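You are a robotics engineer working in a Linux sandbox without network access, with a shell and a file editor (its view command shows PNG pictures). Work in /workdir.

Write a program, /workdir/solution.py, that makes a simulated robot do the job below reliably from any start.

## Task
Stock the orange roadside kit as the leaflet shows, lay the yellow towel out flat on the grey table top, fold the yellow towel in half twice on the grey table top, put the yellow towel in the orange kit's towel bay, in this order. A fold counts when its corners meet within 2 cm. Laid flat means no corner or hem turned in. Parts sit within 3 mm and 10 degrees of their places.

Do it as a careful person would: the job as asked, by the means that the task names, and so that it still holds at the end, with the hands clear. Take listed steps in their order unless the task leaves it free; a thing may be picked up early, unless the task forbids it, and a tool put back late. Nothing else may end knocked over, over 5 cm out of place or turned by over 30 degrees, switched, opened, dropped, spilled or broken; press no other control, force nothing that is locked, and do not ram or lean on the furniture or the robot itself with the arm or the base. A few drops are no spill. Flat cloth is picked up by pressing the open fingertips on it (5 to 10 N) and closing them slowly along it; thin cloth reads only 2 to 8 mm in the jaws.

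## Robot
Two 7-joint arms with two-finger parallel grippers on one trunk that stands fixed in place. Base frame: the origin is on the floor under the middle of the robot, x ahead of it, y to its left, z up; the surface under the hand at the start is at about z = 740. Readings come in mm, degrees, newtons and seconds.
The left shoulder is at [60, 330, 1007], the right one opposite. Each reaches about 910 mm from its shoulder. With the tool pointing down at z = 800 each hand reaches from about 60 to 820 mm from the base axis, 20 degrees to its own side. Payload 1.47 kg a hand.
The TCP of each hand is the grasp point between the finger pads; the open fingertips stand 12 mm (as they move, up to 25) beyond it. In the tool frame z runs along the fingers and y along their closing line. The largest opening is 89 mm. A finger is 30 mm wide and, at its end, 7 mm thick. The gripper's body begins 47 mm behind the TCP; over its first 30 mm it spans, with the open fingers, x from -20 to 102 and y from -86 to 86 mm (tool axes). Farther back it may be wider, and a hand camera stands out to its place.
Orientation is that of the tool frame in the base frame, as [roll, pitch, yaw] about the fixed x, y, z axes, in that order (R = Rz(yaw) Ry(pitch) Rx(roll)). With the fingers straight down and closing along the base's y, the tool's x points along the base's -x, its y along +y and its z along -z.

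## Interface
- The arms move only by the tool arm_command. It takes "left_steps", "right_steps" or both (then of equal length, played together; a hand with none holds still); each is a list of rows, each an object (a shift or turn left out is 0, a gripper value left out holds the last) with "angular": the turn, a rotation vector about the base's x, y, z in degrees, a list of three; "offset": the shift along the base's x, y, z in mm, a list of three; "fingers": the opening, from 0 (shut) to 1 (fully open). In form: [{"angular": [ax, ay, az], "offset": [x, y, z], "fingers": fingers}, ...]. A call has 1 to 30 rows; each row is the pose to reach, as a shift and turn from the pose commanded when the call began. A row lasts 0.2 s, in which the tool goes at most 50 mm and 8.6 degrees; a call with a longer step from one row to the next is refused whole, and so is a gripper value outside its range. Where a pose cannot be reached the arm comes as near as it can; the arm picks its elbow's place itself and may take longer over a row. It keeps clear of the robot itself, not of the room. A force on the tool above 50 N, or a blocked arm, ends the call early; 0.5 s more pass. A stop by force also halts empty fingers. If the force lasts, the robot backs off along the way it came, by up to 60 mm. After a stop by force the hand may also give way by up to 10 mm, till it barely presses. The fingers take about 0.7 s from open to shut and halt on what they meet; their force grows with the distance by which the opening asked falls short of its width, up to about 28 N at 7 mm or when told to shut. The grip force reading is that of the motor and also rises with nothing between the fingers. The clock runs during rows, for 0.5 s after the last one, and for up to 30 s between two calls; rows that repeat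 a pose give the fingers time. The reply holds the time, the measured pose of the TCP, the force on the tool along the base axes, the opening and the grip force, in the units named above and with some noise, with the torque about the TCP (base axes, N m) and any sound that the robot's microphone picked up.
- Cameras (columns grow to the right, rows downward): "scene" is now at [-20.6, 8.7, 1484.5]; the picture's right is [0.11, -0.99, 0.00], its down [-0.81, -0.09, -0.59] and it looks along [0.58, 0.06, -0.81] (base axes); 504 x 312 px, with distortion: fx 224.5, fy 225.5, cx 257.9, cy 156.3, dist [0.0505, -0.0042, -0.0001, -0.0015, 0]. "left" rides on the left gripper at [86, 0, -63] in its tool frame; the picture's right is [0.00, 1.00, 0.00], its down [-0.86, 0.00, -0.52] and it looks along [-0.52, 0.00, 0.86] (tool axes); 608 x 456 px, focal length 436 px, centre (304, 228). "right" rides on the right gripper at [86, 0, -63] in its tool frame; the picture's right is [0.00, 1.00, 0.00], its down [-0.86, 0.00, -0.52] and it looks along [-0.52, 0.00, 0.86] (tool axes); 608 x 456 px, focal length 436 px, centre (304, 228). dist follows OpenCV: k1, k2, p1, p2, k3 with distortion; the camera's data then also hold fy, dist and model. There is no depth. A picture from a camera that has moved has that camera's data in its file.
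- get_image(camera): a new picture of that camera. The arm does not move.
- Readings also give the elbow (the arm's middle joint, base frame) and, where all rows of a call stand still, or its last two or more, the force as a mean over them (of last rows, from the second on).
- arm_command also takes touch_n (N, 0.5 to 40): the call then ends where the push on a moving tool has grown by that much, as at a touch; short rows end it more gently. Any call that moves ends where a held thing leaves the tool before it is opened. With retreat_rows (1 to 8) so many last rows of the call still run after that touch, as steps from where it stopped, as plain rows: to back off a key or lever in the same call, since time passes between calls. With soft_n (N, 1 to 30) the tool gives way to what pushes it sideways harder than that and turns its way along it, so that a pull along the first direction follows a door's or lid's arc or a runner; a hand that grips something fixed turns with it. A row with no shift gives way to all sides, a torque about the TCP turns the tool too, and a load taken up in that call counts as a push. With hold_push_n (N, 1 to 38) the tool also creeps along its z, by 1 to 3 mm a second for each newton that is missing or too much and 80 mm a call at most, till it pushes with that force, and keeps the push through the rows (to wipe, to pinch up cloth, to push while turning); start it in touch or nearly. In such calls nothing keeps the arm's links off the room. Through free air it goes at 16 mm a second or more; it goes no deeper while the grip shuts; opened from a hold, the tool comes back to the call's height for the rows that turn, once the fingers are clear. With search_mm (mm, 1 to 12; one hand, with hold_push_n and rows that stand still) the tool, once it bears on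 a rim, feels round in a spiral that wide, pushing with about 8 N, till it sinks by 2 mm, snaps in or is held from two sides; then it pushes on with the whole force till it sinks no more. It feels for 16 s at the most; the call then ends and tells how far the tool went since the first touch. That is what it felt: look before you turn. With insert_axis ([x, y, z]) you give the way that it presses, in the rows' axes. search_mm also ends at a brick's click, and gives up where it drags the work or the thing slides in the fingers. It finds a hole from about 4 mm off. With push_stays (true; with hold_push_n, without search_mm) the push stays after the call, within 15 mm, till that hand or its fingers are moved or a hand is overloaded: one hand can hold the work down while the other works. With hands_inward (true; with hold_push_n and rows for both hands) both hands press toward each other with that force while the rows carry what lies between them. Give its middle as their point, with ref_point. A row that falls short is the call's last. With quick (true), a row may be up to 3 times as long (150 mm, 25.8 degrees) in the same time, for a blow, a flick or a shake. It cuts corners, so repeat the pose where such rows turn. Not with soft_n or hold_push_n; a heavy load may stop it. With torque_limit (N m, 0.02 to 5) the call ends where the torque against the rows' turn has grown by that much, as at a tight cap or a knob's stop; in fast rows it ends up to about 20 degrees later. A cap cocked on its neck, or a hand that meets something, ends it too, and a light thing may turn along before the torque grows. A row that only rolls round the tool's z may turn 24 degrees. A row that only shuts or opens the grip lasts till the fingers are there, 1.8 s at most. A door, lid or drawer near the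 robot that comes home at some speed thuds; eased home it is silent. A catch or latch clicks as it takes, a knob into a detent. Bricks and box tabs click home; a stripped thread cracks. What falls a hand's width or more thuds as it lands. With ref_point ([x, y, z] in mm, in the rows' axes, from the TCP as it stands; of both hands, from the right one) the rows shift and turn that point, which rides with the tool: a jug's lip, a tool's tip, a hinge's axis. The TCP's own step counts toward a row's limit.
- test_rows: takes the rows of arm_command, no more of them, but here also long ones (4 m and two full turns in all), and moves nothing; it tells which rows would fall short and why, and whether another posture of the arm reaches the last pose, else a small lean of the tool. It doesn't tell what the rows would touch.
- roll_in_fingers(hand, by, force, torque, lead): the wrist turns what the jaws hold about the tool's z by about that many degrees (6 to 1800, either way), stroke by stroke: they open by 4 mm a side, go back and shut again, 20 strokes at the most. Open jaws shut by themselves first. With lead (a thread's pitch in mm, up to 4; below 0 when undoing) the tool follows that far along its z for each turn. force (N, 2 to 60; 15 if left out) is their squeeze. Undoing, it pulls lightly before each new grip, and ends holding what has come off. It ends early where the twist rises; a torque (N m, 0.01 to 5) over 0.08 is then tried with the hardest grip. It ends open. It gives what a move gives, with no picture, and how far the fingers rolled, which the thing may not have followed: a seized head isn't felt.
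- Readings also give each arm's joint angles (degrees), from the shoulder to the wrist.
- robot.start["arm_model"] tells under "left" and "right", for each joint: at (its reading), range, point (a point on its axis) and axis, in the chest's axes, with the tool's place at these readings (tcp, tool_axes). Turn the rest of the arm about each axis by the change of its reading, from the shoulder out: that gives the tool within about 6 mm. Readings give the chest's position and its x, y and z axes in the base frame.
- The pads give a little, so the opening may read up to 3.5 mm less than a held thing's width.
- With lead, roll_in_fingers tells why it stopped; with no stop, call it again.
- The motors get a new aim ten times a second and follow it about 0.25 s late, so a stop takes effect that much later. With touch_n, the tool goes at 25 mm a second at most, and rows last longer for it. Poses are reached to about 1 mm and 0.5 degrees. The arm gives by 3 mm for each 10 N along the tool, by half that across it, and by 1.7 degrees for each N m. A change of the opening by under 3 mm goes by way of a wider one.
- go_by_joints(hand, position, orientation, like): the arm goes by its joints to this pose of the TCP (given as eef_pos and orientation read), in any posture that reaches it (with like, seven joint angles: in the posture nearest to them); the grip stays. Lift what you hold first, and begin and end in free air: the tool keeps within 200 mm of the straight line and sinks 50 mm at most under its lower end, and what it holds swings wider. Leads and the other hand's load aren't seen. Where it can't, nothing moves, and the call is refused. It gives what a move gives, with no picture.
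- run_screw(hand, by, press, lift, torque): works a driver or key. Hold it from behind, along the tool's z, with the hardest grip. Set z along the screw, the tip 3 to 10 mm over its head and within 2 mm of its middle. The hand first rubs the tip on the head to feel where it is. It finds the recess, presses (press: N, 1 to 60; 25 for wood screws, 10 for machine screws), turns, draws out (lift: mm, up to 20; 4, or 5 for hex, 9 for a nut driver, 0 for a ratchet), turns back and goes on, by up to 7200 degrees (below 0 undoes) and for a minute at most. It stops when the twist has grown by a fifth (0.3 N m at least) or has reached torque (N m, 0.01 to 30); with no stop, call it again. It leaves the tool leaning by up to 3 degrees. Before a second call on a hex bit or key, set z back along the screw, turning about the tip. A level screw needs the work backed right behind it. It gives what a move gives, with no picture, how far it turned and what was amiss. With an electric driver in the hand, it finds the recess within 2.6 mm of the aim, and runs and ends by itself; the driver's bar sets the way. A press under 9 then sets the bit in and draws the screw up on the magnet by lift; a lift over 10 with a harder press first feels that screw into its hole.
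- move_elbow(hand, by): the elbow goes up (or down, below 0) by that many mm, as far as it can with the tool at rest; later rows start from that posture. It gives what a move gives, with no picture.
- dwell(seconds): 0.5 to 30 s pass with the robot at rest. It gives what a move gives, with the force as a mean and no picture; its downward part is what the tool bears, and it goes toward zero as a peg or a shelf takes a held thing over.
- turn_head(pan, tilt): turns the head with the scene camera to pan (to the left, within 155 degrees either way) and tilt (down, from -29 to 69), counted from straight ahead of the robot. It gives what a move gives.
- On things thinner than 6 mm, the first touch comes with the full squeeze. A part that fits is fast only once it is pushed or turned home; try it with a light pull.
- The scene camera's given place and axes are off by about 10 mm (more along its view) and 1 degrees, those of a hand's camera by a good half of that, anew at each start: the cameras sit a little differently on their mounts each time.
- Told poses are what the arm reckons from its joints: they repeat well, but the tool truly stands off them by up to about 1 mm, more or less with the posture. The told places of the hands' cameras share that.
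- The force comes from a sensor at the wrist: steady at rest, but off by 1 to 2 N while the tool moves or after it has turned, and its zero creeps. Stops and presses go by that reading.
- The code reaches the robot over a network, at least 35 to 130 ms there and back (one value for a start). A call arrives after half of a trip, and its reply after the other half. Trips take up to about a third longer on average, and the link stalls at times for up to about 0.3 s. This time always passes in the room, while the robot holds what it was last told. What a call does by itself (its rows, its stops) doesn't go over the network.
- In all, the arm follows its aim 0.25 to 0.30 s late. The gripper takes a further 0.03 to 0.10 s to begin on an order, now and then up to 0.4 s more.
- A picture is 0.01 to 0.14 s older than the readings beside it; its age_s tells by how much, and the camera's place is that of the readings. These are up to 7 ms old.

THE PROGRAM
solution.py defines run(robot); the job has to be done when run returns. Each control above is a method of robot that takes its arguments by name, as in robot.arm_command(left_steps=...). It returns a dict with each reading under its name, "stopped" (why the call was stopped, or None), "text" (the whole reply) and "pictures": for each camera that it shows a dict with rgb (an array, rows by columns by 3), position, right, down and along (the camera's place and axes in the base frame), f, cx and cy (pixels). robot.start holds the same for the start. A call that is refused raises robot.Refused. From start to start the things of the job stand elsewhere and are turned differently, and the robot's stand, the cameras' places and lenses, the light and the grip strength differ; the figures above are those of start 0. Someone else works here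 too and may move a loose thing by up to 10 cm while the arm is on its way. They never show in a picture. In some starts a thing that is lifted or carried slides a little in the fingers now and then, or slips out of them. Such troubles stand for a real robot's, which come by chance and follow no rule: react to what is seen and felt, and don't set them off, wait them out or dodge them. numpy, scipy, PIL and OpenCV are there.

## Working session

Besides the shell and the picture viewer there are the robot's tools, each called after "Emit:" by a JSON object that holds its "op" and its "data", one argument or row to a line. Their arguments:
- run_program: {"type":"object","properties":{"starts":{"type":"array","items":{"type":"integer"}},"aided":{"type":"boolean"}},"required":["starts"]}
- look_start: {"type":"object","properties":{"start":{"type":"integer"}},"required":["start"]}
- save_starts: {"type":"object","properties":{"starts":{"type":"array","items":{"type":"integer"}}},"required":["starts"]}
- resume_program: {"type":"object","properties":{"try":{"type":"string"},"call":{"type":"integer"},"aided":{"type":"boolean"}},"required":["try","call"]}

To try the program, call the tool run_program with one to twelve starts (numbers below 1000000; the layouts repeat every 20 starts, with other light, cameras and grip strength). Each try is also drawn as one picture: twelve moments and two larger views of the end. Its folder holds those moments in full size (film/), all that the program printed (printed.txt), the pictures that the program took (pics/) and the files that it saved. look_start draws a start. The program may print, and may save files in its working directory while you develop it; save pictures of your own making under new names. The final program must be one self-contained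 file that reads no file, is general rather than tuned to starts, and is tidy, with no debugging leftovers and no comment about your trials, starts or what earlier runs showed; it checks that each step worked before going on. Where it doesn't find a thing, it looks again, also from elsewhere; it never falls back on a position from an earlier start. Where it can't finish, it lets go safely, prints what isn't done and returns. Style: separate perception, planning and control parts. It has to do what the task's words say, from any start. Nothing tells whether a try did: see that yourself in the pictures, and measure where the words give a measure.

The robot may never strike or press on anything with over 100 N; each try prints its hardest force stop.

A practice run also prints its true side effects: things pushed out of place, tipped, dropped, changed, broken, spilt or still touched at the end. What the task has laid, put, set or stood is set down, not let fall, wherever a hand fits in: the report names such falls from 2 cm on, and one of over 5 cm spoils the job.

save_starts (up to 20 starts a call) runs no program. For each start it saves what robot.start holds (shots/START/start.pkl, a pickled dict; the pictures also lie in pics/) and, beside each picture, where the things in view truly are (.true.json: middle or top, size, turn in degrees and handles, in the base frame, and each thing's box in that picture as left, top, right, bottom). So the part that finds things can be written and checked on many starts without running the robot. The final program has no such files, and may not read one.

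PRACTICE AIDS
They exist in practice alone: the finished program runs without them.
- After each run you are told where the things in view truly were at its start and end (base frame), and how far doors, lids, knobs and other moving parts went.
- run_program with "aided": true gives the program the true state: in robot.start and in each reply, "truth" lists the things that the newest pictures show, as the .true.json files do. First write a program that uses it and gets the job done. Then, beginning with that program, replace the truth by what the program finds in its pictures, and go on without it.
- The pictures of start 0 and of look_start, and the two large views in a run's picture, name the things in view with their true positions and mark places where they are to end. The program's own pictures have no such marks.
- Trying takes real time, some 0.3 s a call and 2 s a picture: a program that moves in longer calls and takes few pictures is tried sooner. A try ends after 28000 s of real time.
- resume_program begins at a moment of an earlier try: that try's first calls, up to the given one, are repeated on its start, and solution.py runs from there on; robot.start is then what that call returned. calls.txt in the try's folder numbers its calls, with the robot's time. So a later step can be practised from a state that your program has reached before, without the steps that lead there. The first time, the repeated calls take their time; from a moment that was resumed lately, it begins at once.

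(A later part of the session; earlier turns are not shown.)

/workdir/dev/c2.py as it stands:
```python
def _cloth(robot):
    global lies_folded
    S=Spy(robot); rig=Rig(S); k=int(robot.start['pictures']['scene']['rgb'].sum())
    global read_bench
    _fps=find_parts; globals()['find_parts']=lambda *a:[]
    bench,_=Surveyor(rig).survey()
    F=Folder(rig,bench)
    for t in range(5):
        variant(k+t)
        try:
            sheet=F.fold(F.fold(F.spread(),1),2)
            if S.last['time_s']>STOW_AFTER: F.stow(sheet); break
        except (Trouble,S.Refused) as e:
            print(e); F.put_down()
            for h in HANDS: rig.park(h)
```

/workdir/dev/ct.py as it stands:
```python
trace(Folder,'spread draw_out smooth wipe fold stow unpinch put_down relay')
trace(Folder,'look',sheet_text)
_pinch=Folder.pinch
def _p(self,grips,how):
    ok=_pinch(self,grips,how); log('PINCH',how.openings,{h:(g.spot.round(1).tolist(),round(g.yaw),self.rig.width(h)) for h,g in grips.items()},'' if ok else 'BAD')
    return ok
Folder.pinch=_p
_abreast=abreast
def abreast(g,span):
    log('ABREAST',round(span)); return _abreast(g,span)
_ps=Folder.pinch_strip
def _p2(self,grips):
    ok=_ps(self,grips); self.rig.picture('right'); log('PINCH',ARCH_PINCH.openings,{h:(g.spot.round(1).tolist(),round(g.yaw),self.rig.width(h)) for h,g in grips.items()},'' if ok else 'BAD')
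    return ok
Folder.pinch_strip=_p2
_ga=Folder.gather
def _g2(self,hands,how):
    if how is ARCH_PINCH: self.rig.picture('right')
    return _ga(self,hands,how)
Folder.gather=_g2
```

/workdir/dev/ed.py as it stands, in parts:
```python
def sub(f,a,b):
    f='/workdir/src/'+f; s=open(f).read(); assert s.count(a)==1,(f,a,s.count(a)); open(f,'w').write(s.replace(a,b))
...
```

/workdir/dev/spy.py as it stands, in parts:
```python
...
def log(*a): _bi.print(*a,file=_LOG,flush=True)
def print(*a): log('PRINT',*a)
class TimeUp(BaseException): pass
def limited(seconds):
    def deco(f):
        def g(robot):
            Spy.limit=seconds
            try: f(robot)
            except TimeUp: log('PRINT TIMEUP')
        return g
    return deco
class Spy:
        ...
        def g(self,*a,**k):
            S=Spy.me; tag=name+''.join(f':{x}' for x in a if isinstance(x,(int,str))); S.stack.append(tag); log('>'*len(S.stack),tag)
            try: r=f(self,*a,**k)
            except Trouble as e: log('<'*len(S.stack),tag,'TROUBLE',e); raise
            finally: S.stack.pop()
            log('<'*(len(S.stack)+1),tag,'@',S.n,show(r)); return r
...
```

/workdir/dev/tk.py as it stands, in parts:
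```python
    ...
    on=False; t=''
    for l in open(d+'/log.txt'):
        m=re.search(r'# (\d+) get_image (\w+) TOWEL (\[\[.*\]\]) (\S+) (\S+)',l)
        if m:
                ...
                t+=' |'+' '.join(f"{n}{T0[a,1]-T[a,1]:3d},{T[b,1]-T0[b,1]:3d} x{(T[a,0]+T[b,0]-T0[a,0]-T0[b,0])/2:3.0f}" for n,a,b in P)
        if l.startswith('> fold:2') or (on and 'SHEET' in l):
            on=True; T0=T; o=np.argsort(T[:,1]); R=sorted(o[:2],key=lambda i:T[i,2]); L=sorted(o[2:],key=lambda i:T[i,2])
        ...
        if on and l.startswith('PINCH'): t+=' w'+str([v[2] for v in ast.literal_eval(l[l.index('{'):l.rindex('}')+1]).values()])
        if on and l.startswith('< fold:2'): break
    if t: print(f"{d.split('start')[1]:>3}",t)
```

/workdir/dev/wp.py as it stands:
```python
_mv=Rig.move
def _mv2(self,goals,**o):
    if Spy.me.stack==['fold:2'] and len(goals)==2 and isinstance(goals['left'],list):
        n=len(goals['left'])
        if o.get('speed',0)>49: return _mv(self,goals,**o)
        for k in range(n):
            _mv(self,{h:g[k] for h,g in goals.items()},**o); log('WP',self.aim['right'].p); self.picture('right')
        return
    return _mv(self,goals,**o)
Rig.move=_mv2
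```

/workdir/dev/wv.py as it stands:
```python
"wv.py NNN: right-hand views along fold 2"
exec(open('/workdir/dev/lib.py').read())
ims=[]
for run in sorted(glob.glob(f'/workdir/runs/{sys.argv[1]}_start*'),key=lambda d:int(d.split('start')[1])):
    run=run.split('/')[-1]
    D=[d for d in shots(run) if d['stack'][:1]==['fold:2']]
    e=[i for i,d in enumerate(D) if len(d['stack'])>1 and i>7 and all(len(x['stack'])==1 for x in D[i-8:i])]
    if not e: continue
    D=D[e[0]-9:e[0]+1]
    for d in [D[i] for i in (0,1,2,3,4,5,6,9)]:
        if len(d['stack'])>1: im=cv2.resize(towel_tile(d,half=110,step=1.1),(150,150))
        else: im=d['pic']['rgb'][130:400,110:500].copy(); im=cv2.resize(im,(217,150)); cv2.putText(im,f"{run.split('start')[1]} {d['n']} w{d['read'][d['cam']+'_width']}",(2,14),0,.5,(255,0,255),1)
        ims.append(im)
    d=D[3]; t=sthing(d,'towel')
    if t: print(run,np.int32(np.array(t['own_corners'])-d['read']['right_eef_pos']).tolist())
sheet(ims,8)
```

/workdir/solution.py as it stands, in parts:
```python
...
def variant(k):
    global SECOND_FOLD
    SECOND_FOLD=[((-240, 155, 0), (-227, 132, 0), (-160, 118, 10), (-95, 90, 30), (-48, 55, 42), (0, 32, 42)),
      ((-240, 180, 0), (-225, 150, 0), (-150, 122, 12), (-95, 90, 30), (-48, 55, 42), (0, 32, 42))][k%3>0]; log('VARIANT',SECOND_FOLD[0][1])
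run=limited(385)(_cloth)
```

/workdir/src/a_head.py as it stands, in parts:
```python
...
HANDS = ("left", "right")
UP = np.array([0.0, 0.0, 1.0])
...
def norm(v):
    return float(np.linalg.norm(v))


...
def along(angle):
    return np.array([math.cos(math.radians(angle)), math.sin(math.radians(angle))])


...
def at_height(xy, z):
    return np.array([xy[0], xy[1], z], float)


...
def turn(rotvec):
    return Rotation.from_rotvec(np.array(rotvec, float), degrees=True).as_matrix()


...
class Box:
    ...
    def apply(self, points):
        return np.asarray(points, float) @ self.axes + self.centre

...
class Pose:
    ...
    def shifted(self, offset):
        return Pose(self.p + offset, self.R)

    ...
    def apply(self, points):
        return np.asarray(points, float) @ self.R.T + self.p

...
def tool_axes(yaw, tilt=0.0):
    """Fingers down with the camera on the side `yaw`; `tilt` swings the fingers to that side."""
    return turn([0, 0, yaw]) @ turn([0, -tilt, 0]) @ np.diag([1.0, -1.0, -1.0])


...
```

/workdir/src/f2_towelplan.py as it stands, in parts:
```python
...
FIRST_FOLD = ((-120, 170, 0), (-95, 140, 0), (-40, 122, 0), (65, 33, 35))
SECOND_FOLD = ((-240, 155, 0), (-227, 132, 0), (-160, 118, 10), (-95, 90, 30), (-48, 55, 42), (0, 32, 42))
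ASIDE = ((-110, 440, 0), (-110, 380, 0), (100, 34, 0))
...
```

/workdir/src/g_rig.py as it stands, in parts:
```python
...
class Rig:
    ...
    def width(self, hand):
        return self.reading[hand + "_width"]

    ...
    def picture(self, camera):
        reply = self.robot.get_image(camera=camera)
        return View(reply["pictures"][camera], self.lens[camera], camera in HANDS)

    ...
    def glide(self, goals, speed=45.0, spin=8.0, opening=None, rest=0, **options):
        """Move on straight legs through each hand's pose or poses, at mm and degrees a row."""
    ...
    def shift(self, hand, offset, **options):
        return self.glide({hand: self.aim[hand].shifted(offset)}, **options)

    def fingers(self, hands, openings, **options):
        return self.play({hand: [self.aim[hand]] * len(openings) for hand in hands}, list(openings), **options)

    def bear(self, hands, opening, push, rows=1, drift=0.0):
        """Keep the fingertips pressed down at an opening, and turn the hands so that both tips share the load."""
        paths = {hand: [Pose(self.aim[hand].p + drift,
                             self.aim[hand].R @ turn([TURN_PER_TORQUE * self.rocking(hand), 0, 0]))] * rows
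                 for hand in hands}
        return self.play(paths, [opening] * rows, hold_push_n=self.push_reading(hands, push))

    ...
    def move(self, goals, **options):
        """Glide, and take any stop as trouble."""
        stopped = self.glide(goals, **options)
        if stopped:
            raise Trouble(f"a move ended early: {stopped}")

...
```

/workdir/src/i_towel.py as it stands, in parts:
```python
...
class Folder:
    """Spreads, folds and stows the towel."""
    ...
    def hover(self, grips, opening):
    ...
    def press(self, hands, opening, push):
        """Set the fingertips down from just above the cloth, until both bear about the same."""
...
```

View /tmp/m1.png

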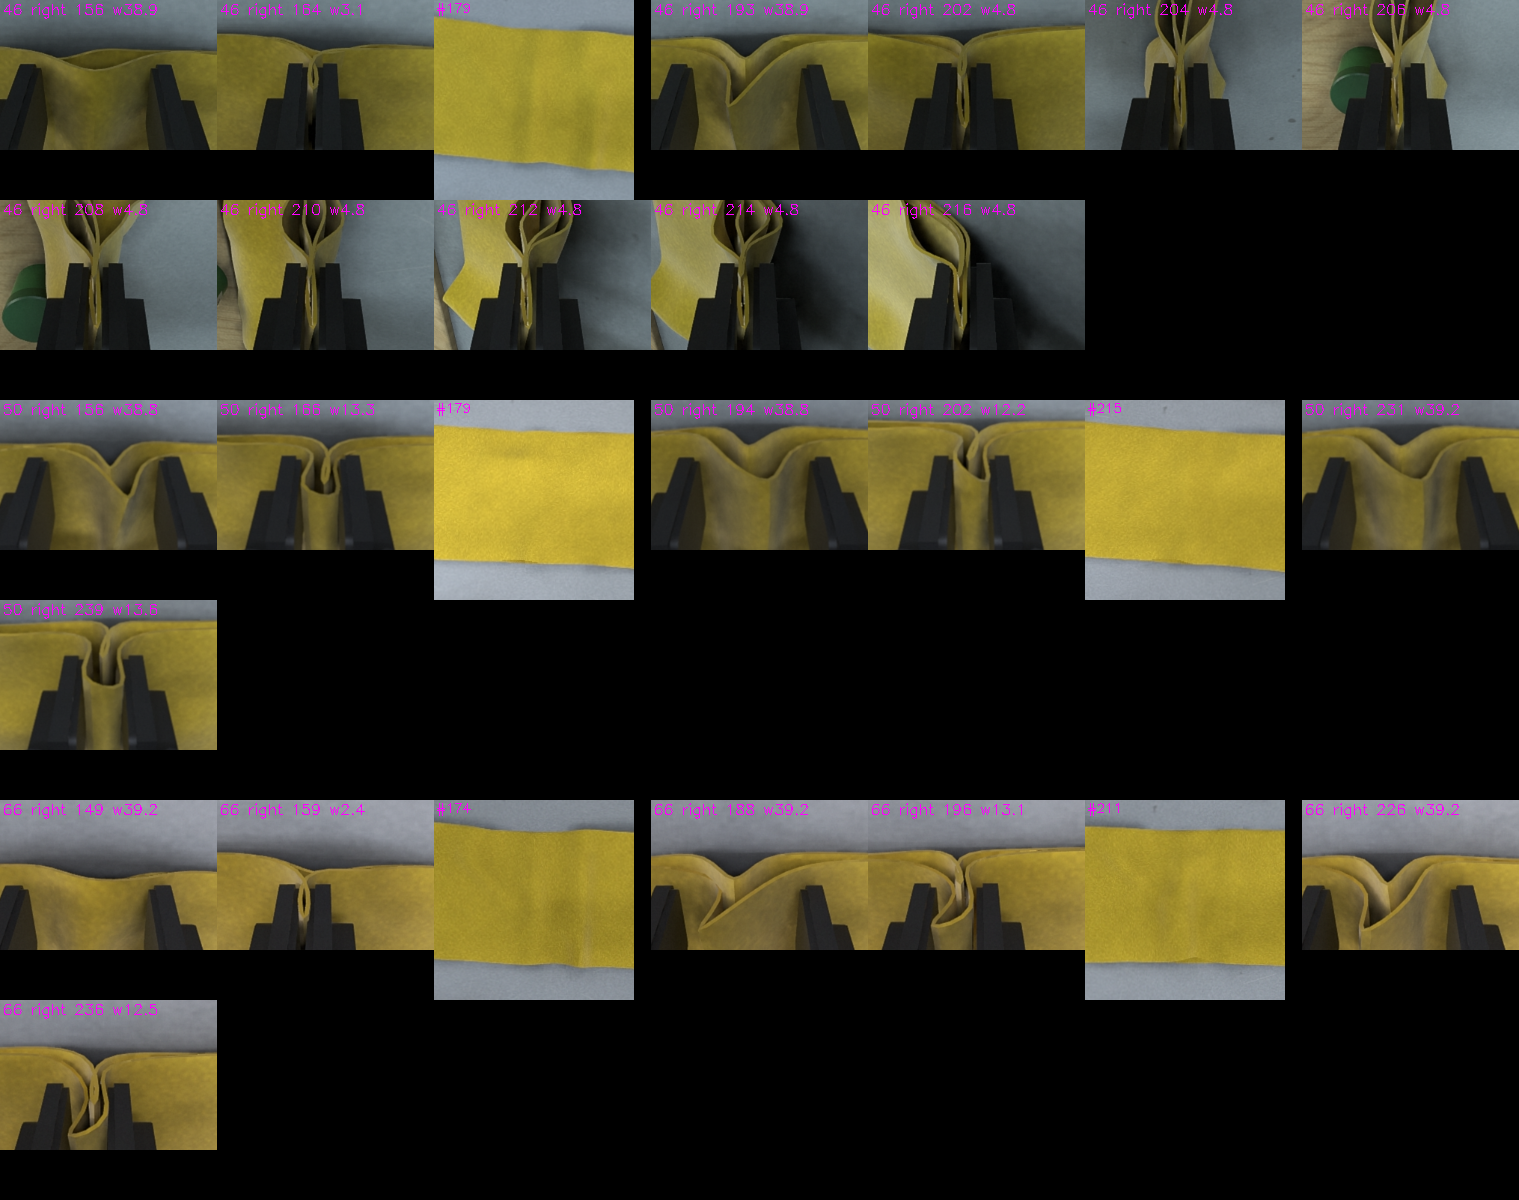

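View /tmp/m.png

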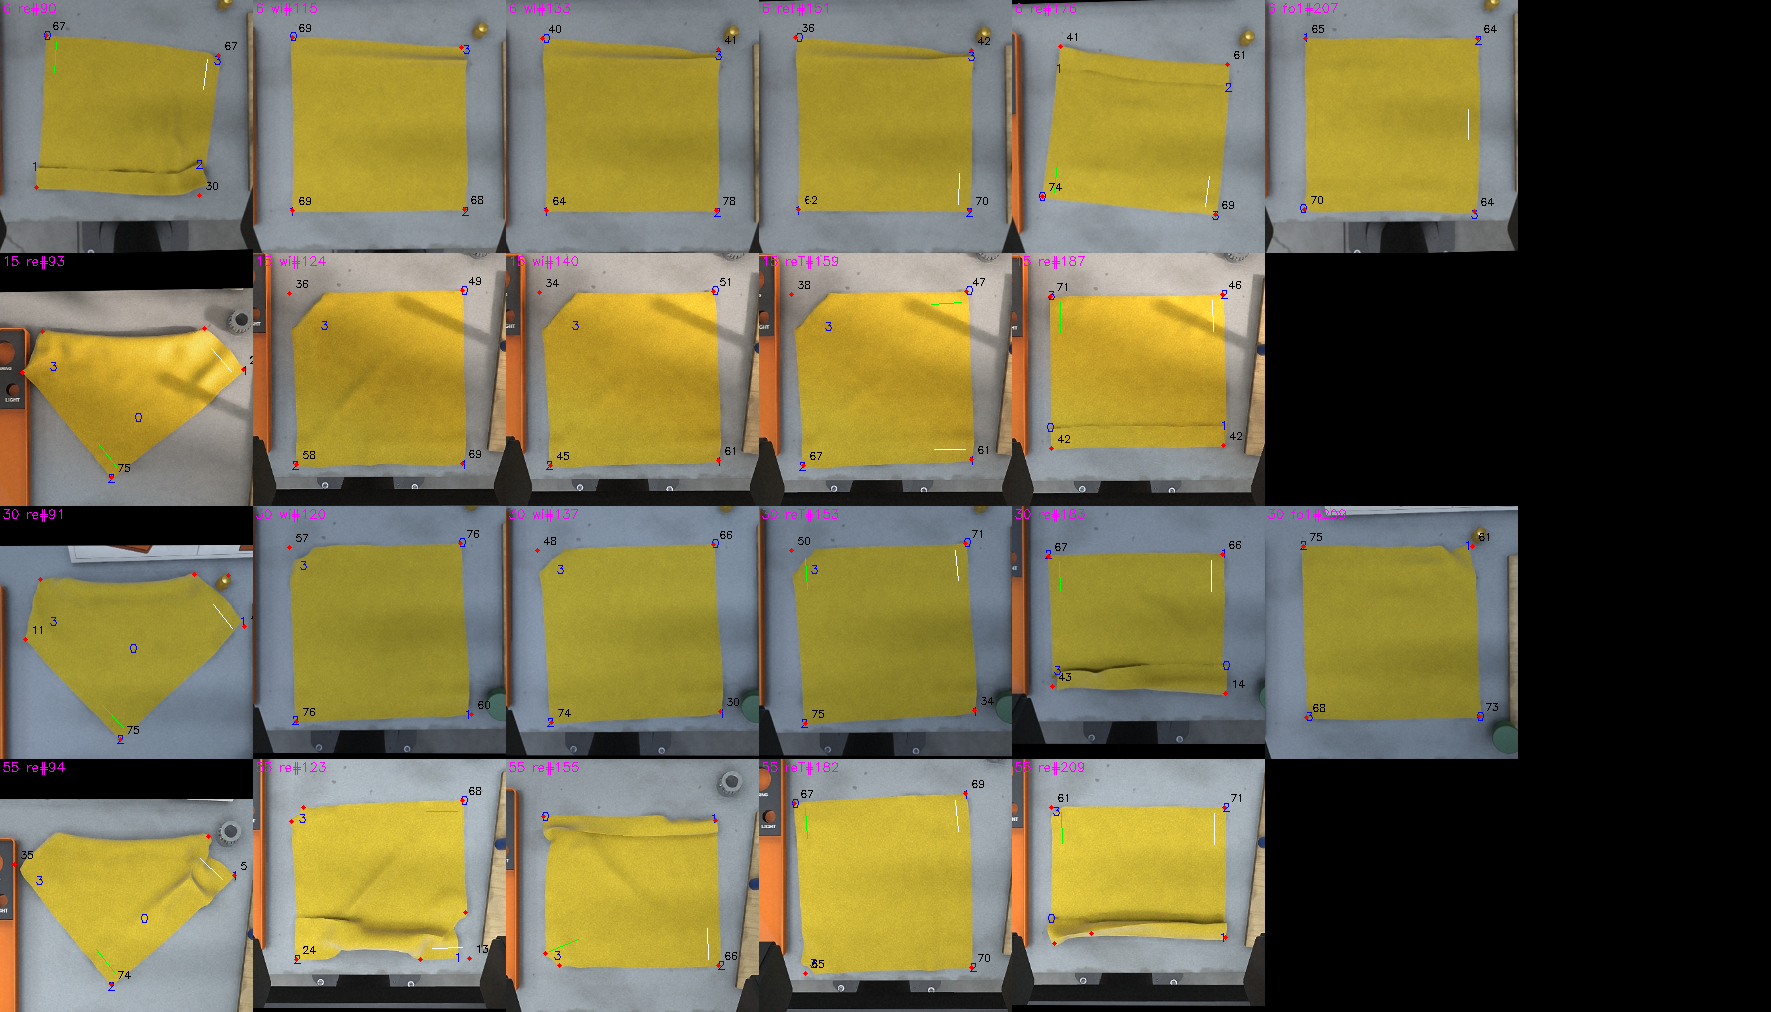

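```bash
cd /workdir && cat > dev/lp.py <<'E'
"lp.py NNN..: where the fold-2 pinches truly sat"
import sys,glob,re,ast,numpy as np
for d in [d for n in sys.argv[1:] for d in sorted(glob.glob(f'/workdir/runs/{n}_start*'),key=lambda d:int(d.split('start')[1]))]:
    on=False; w1=''; A=None
    for l in open(d+'/log.txt'):
        m=re.search(r'# (\d+) get_image (\w+) TOWEL (\[\[.*\]\]) (\S+) (\S+)',l)
        if m and m[2]=='left': T=np.array(ast.literal_eval(m[3]),float); top=m[5]; A=None
        if m and m[2]=='right' and A is None: A=np.array(ast.literal_eval(m[3]),float)
        if 'SHEET' in l: sz=re.search(r'size\[ *(\S+)',l)[1]
        if l.startswith('> fold:2'): on=True
        if l.startswith('< fold:2'): on=False; print('      -> err',int(max(np.linalg.norm(a-b) for a in T for b in T)))
        if l.startswith('PINCH'):
            G=ast.literal_eval(l[l.index('{'):l.rindex('}')+1])
            if not on: w1=[v[2] for v in G.values()]; continue
            o=np.argsort(T[:,1]); R,L=T[o[:2],:2].mean(0),T[o[2:],:2].mean(0); v=(L-R)/np.linalg.norm(L-R); u=np.array([v[1],-v[0]]); c=(L+R)/2
            Rr=sorted(o[:2],key=lambda i:T[i,2]); Ll=sorted(o[2:],key=lambda i:T[i,2])
            if (Ll[0]-Rr[0])%2==0: Rr=Rr[::-1]
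            dx=((T[Ll[1]]+T[Rr[1]]-T[Ll[0]]-T[Rr[0]])[:2]/2)@np.array([u,v]).T
            tk='' if A is None else f"tk{(np.linalg.norm(L-R)-np.linalg.norm(A[o[2:],:2].mean(0)-A[o[:2],:2].mean(0)))/2:.0f}"
            print(d[14:].replace('start',''),' '.join(f"{h[0]}({(np.array(g[0])-c)@u:.0f},{(np.array(g[0])-c)@v:+.1f}) w{g[2]}" for h,g in G.items()),f'top-bot({dx[0]:+.0f},{dx[1]:+.0f}) ztop {top} sz{sz} w1{w1}',tk)
E
python3 dev/lp.py 049 054 055
```

```text
049_6 l(133,-0.7) w4.0 r(8,+0.4) w7.2 top-bot(-0,-2) ztop 776.0 sz146.3 w1[2.8, 3.2] 
      -> err 9
049_15 l(134,-0.0) w3.2 r(9,+2.1) w2.8 top-bot(-5,+5) ztop 765.0 sz145.7 w1[2.8, 2.8] 
      -> err 84
049_26 l(134,+3.9) w2.4 r(9,+5.9) w3.1 top-bot(-1,-7) ztop 778.0 sz148.1 w1[2.8, 3.1] 
      -> err 24
049_35 l(128,-1.1) w3.9 r(3,+0.4) w2.7 top-bot(+11,-2) ztop 775.0 sz146.6 w1[3.1, 3.1] 
      -> err 70
049_46 l(133,+1.6) w3.1 r(8,+4.4) w4.1 top-bot(-2,-3) ztop 777.0 sz148.1 w1[3.1, 3.1] 
      -> err 24
049_50 l(133,+1.5) w3.1 r(8,+1.4) w2.8 top-bot(+11,-3) ztop 775.0 sz146.6 w1[3.1, 3.1] 
      -> err 102
049_55 l(135,-2.1) w3.6 r(10,-1.2) w2.4 top-bot(-9,+1) ztop 766.0 sz147.2 w1[2.9, 2.9] 
      -> err 77
049_66 l(144,+3.1) w3.2 r(19,+0.6) w4.8 top-bot(+0,-2) ztop 776.0 sz147.1 w1[2.9, 2.9] 
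      -> err 10
049_70 l(127,-0.1) w3.6 r(2,-0.1) w3.2 top-bot(+10,-1) ztop 776.0 sz146.5 w1[2.7, 2.7] 
      -> err 67
049_75 l(144,-0.7) w3.6 r(19,-0.1) w4.8 top-bot(-1,+2) ztop 765.0 sz146.3 w1[2.7, 2.7] 
054_6 l(144,-0.8) w3.2 r(19,+0.1) w7.2 top-bot(-1,+2) ztop 747.0 sz145.6 w1[2.8, 3.2] tk11
      -> err 10
054_10 l(143,-1.3) w3.3 r(18,-2.2) w5.9 top-bot(-1,+4) ztop 752.0 sz147.5 w1[3.3, 3.0] tk9
      -> err 32
054_15 l(143,+1.1) w4.3 r(19,-0.9) w6.9 top-bot(-0,+4) ztop 746.0 sz146.7 w1[3.2, 3.2] tk9
054_26 l(143,-2.5) w3.8 r(18,-2.4) w7.3 top-bot(+0,+1) ztop 751.0 sz146.2 w1[3.1, 3.1] tk8
      -> err 34
054_50 l(143,-1.1) w3.1 r(18,-2.0) w5.9 top-bot(-3,+4) ztop 745.0 sz146.6 w1[3.1, 2.8] tk7
      -> err 10
054_55 l(143,-1.3) w3.1 r(18,-1.6) w5.5 top-bot(+0,+4) ztop 753.0 sz146.5 w1[2.9, 2.9] tk8
054_66 l(142,-2.5) w3.2 r(17,-1.5) w8.0 top-bot(-0,+1) ztop 750.0 sz147.8 w1[2.9, 3.2] tk12
      -> err 37
054_70 l(140,-3.1) w2.7 r(15,+0.5) w3.2 top-bot(+3,-1) ztop 754.0 sz143.4 w1[2.7, 2.7] tk3
054_70 l(143,-1.2) w3.2 r(18,+1.8) w6.5 top-bot(+1,+2) ztop 752.0 sz143.3 w1[2.7, 2.7] tk4
054_75 l(138,-2.2) w2.7 r(13,-0.2) w2.7 top-bot(+6,+1) ztop 757.0 sz143.1 w1[2.7, 2.3] tk1
054_75 l(139,-1.0) w4.0 r(14,-2.3) w2.7 top-bot(-2,-1) ztop 758.0 sz144.7 w1[2.7, 2.3] tk5
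055_10 l(144,-0.2) w3.3 r(19,-0.6) w5.2 top-bot(-2,+3) ztop 746.0 sz146.3 w1[3.0, 3.3] tk9
      -> err 37
055_26 l(143,-3.2) w3.5 r(18,-1.2) w7.7 top-bot(+1,-1) ztop 752.0 sz146.7 w1[3.1, 2.8] tk9
      -> err 10
055_35 l(141,+1.3) w3.9 r(16,+2.6) w7.0 top-bot(-4,+1) ztop 748.0 sz146.8 w1[2.7, 2.7] tk8
      -> err 9
055_46 l(144,-1.1) w2.4 r(19,+0.9) w3.1 top-bot(-2,-2) ztop 749.0 sz148.3 w1[3.1, 2.9] tk5
055_46 l(145,-0.7) w3.1 r(20,+1.4) w4.8 top-bot(-6,+2) ztop 758.0 sz146.4 w1[3.1, 2.9] tk10
055_50 l(142,-0.9) w3.1 r(17,-1.4) w13.3 top-bot(-2,+4) ztop 746.0 sz146.4 w1[2.8, 2.8] tk13
055_50 l(145,-2.5) w2.8 r(20,-3.2) w12.2 top-bot(-3,+5) ztop 752.0 sz144. w1[2.8, 2.8] tk8
055_50 l(145,-2.7) w2.8 r(20,-3.8) w13.6 top-bot(-3,+6) ztop 753.0 sz145. w1[2.8, 2.8] tk9
055_66 l(142,+0.2) w2.4 r(17,-0.4) w2.4 top-bot(-2,-1) ztop 746.0 sz148. w1[3.2, 3.2] tk4
055_66 l(142,+1.2) w3.2 r(17,+0.4) w13.1 top-bot(-8,+1) ztop 758.0 sz146.3 w1[3.2, 3.2] tk10
055_66 l(145,+2.0) w3.2 r(20,+1.5) w12.5 top-bot(-6,-4) ztop 759.0 sz145.6 w1[3.2, 3.2] tk11
055_70 l(143,+0.1) w3.6 r(18,-0.7) w7.1 top-bot(-1,+2) ztop 744.0 sz147.3 w1[2.7, 3.2] tk9
      -> err 10
055_75 l(143,-2.4) w3.6 r(18,-4.1) w7.1 top-bot(-2,-5) ztop 753.0 sz145.6 w1[3.1, 2.7] tk9
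      -> err 13
```

```bash
cd /workdir && awk '/^  #/{if($4+0>0){t=$4;r=$5}} /^[<>]/{print $1,$2,t,r}' runs/055_start26/log.txt | grep -v look | head -30; awk '/^> fold:2/{p=1} p&&/^  #/{print} /^< fold:2/{exit}' runs/055_start10/log.txt | head -26 | sed -E 's/ j\[[^]]*\]//g; s/ o\[[^]]*\]//g' | cut -c1-210; nproc; python3 -c "import mujoco" 
```

```text
> spread 42.2 88
>> smooth 47.1 96
<< smooth 47.1 96
>> draw_out:right 47.1 96
>>> unpinch 71.3 165
<<< unpinch 80.9 194
<< draw_out:right 80.9 194
>> smooth 87.6 202
<< smooth 87.6 202
>> relay:True 87.6 202
>>> unpinch 119.3 337
<<< unpinch 129.2 381
<< relay:True 129.2 381
>> smooth 135.6 390
<< smooth 135.6 390
>> relay:False 135.6 390
>>> unpinch 168.6 521
<<< unpinch 177.9 555
<< relay:False 177.9 555
>> smooth 183.7 562
<< smooth 183.7 562
< spread 183.7 562
> fold:1 183.7 562
< fold:1 221.1 687
> fold:2 221.1 687
< fold:2 289.4 1089
> spread 289.4 1089
>> smooth 291.0 1092
<< smooth 291.0 1092
>> draw_out:right 291.0 1092
  # 138 go_ 226.1 724 r p[380.0,-520.0,1040.8] F[0.3,0.0,0.5] w21.8 M[0.0,0.04,0.0]  
  # 139 arm 228.7 727 l p[519.5,47.5,910.3] F[-2.4,0.4,0.0] w48.5 M[-0.07,-0.36,0.0] r p[395.1,-170.8,910.5] F[0.0,0.0,2.3] w48.1 M[0.0,0.01,0.0]  
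  # 140 arm 231.2 731 l p[521.0,-61.0,850.7] F[-2.6,0.2,0.1] w48.5 M[-0.04,-0.38,0.0] r p[394.6,-60.5,850.5] F[0.2,0.0,2.0] w48.1 M[0.0,0.03,0.0]  
  # 141 arm 233.7 734 l p[520.8,-61.5,774.4] F[-2.6,0.3,0.2] w48.5 M[-0.06,-0.39,0.0] r p[394.7,-61.2,773.5] F[0.1,0.3,2.3] w48.1 M[-0.03,0.02,0.0]  
  # 142 arm 234.5 737 l p[520.1,-61.6,766.0] F[-2.3,0.3,0.3] w48.5 M[-0.04,-0.34,0.01]  
  # 143 arm 236.3 747 l p[521.8,-64.0,764.9] F[-3.8,-0.2,8.3] w47.7 M[-0.14,-0.27,-0.01] hold_=10.2  
  # 144 arm 237.3 752 l p[521.8,-64.1,764.8] F[-3.6,-0.2,9.6] w48.1 M[-0.13,-0.25,0.01] hold_=10.2  
  # 145 arm 238.7 760 l p[522.8,-63.9,766.1] F[-3.5,1.5,13.2] w35.9 M[0.03,-0.24,0.02] hold_=10.2  
  # 146 arm 240.0 767 l p[523.3,-63.6,767.0] F[-2.6,1.5,12.6] w22.6 M[0.16,-0.24,-0.01] hold_=10.2  
  # 147 arm 241.3 777 l p[523.5,-62.3,767.0] F[-2.4,2.0,11.7] w12.6 M[0.09,-0.28,-0.01] hold_=10.2  
  # 148 arm 242.9 788 l p[523.2,-63.7,766.7] F[-1.7,0.2,10.6] w3.3 M[-0.1,-0.25,0.01]  
  # 149 arm 243.9 794 l p[520.6,-61.1,776.3] F[-2.4,0.3,0.0] w3.3 M[-0.06,-0.35,-0.01]  
  # 150 arm 244.9 801 l p[533.5,-61.5,776.6] F[-2.5,0.4,0.2] w3.3 M[-0.07,-0.36,0.0] r p[408.4,-61.3,773.0] F[0.2,0.6,2.0] w48.1 M[-0.1,0.03,0.0]  
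  # 151 arm 250.5 826 r p[408.3,-61.1,773.2] F[-0.1,0.2,2.3] w38.9 M[-0.04,-0.02,0.0]  
  # 152 get_image right TOWEL [[403, 80, 743], [397, -196, 742], [399, -199, 741], [404, 79, 741]] 0.47 769.0
  # 153 arm 251.4 832 r p[408.9,-60.4,767.5] F[-0.7,-1.0,7.7] w39.2 M[-0.05,-0.04,0.0]  
  # 154 arm 252.7 839 r p[409.1,-60.2,767.2] F[-2.7,-1.0,13.5] w39.6 M[-0.14,0.06,0.0] hold_=12.3  
  # 155 arm 253.7 844 r p[409.1,-60.3,767.2] F[-2.3,-0.9,12.1] w39.2 M[-0.09,0.04,0.0] hold_=12.3  
  # 156 arm 255.0 851 r p[409.9,-60.2,767.8] F[-0.9,-0.8,12.8] w30.0 M[-0.1,0.06,0.01] hold_=12.3  
  # 157 arm 256.3 860 r p[410.4,-59.2,768.3] F[-0.5,-0.3,12.5] w20.7 M[0.05,0.01,0.01] hold_=12.3  
  # 158 arm 257.1 865 r p[410.2,-60.0,768.5] F[0.5,-0.7,13.0] w14.1 M[-0.06,0.03,0.0] hold_=12.3  
  # 159 arm 258.6 873 r p[411.4,-60.2,769.2] F[1.9,-0.7,13.4] w10.4 M[-0.19,0.01,-0.02]  
  # 160 arm 260.1 882 r p[408.1,-60.7,780.1] F[1.3,0.2,2.1] w5.2 M[-0.03,0.04,-0.03]  
  # 161 get_image right TOWEL [[393, 67, 743], [379, -170, 742], [387, -186, 741], [394, 66, 741]] 0.43 776.0
  # 162 arm 262.9 899 l p[533.0,-61.7,920.1] F[-2.7,0.2,0.2] w3.3 M[-0.05,-0.31,-0.01] r p[407.7,-61.2,919.9] F[0.6,0.2,2.1] w5.2 M[-0.02,0.0,-0.04]  
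  # 163 get_image right TOWEL [[405, -53, 768], [377, -82, 787], [389, -67, 762], [395, -60, 762]] 0.1 916.0
2
```

```bash
cd /workdir
python3 - <<'E'
exec(open('/workdir/dev/ed.py').read())
sub('f2_towelplan.py','((-240, 155, 0), (-227, 132, 0), (-160, 118, 10),','((-240, 180, 0), (-225, 150, 0), (-150, 122, 12),')
E
cat > /tmp/e.py <<'E'
STOW_AFTER=999
def variant(k):
    global SEQ
    if Spy.me.n>60: raise TimeUp()
    SEQ=k%2; log('VARIANT',SEQ)
def _gat(self,h,ops):
    rig=self.rig; self.press([h],ops[0],10)
    for o in ops[1:]: rig.bear([h],o,10)
    rig.fingers([h],[0]); log('WIDTH',h,rig.width(h)); return rig.width(h)
def _strip(self,grips):
    rig=self.rig; u=at_height(along(grips['left'].yaw),0); pic=lambda:rig.picture('right')
    draw=lambda d:rig.move({h:rig.aim[h].shifted(d*u) for h in HANDS},speed=7)
    self.hover(grips,48)
    _gat(self,'left',(48,36,24,12))
    if SEQ==0:
        pic(); rig.shift('left',6*UP); draw(11); pic(); draw(9)
    else:
        rig.shift('left',17*UP,speed=10); draw(13); pic(); rig.shift('left',-13*UP,speed=10); pic()
        a=rig.aim['left']; tip=a.apply([0,0,25]); R=a.R@turn([0,8,0]); rig.glide({'left':Pose(tip-R@[0,0,25]+UP,R)})
    rig.fingers(['right'],[41]); pic()
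    for t in range(3):
        w=_gat(self,'right',(46,35,24,13) if t else (41,31,22,12)); pic()
        if 6.2<w<8.3 or t==2: break
        rig.fingers(['right'],[12])
        for o in (28,46,58): rig.bear(['right'],o,8)
        rig.shift('right',9*UP); rig.fingers(['right'],[46]); pic()
    rig.glide({h:rig.aim[h].shifted(17*UP) for h in HANDS},speed=10)
    log('PINCH',(41,),{h:(g.spot.round(1).tolist(),round(g.yaw),rig.width(h)) for h,g in grips.items()}); return True
Folder.pinch_strip=_strip
run=limited(345)(_cloth)
E
sh dev/mk.sh dev/ct.py dev/c2.py /tmp/e.py; python3 - <<'E'
exec(open('/workdir/dev/lib.py').read())
print((tool_axes(0)@turn([0,8,0]))[:,2], tool_axes(0,8)[:,2])
E
```

```text
[ 0.1  0.  -1. ] [ 0.1  0.  -1. ]
```

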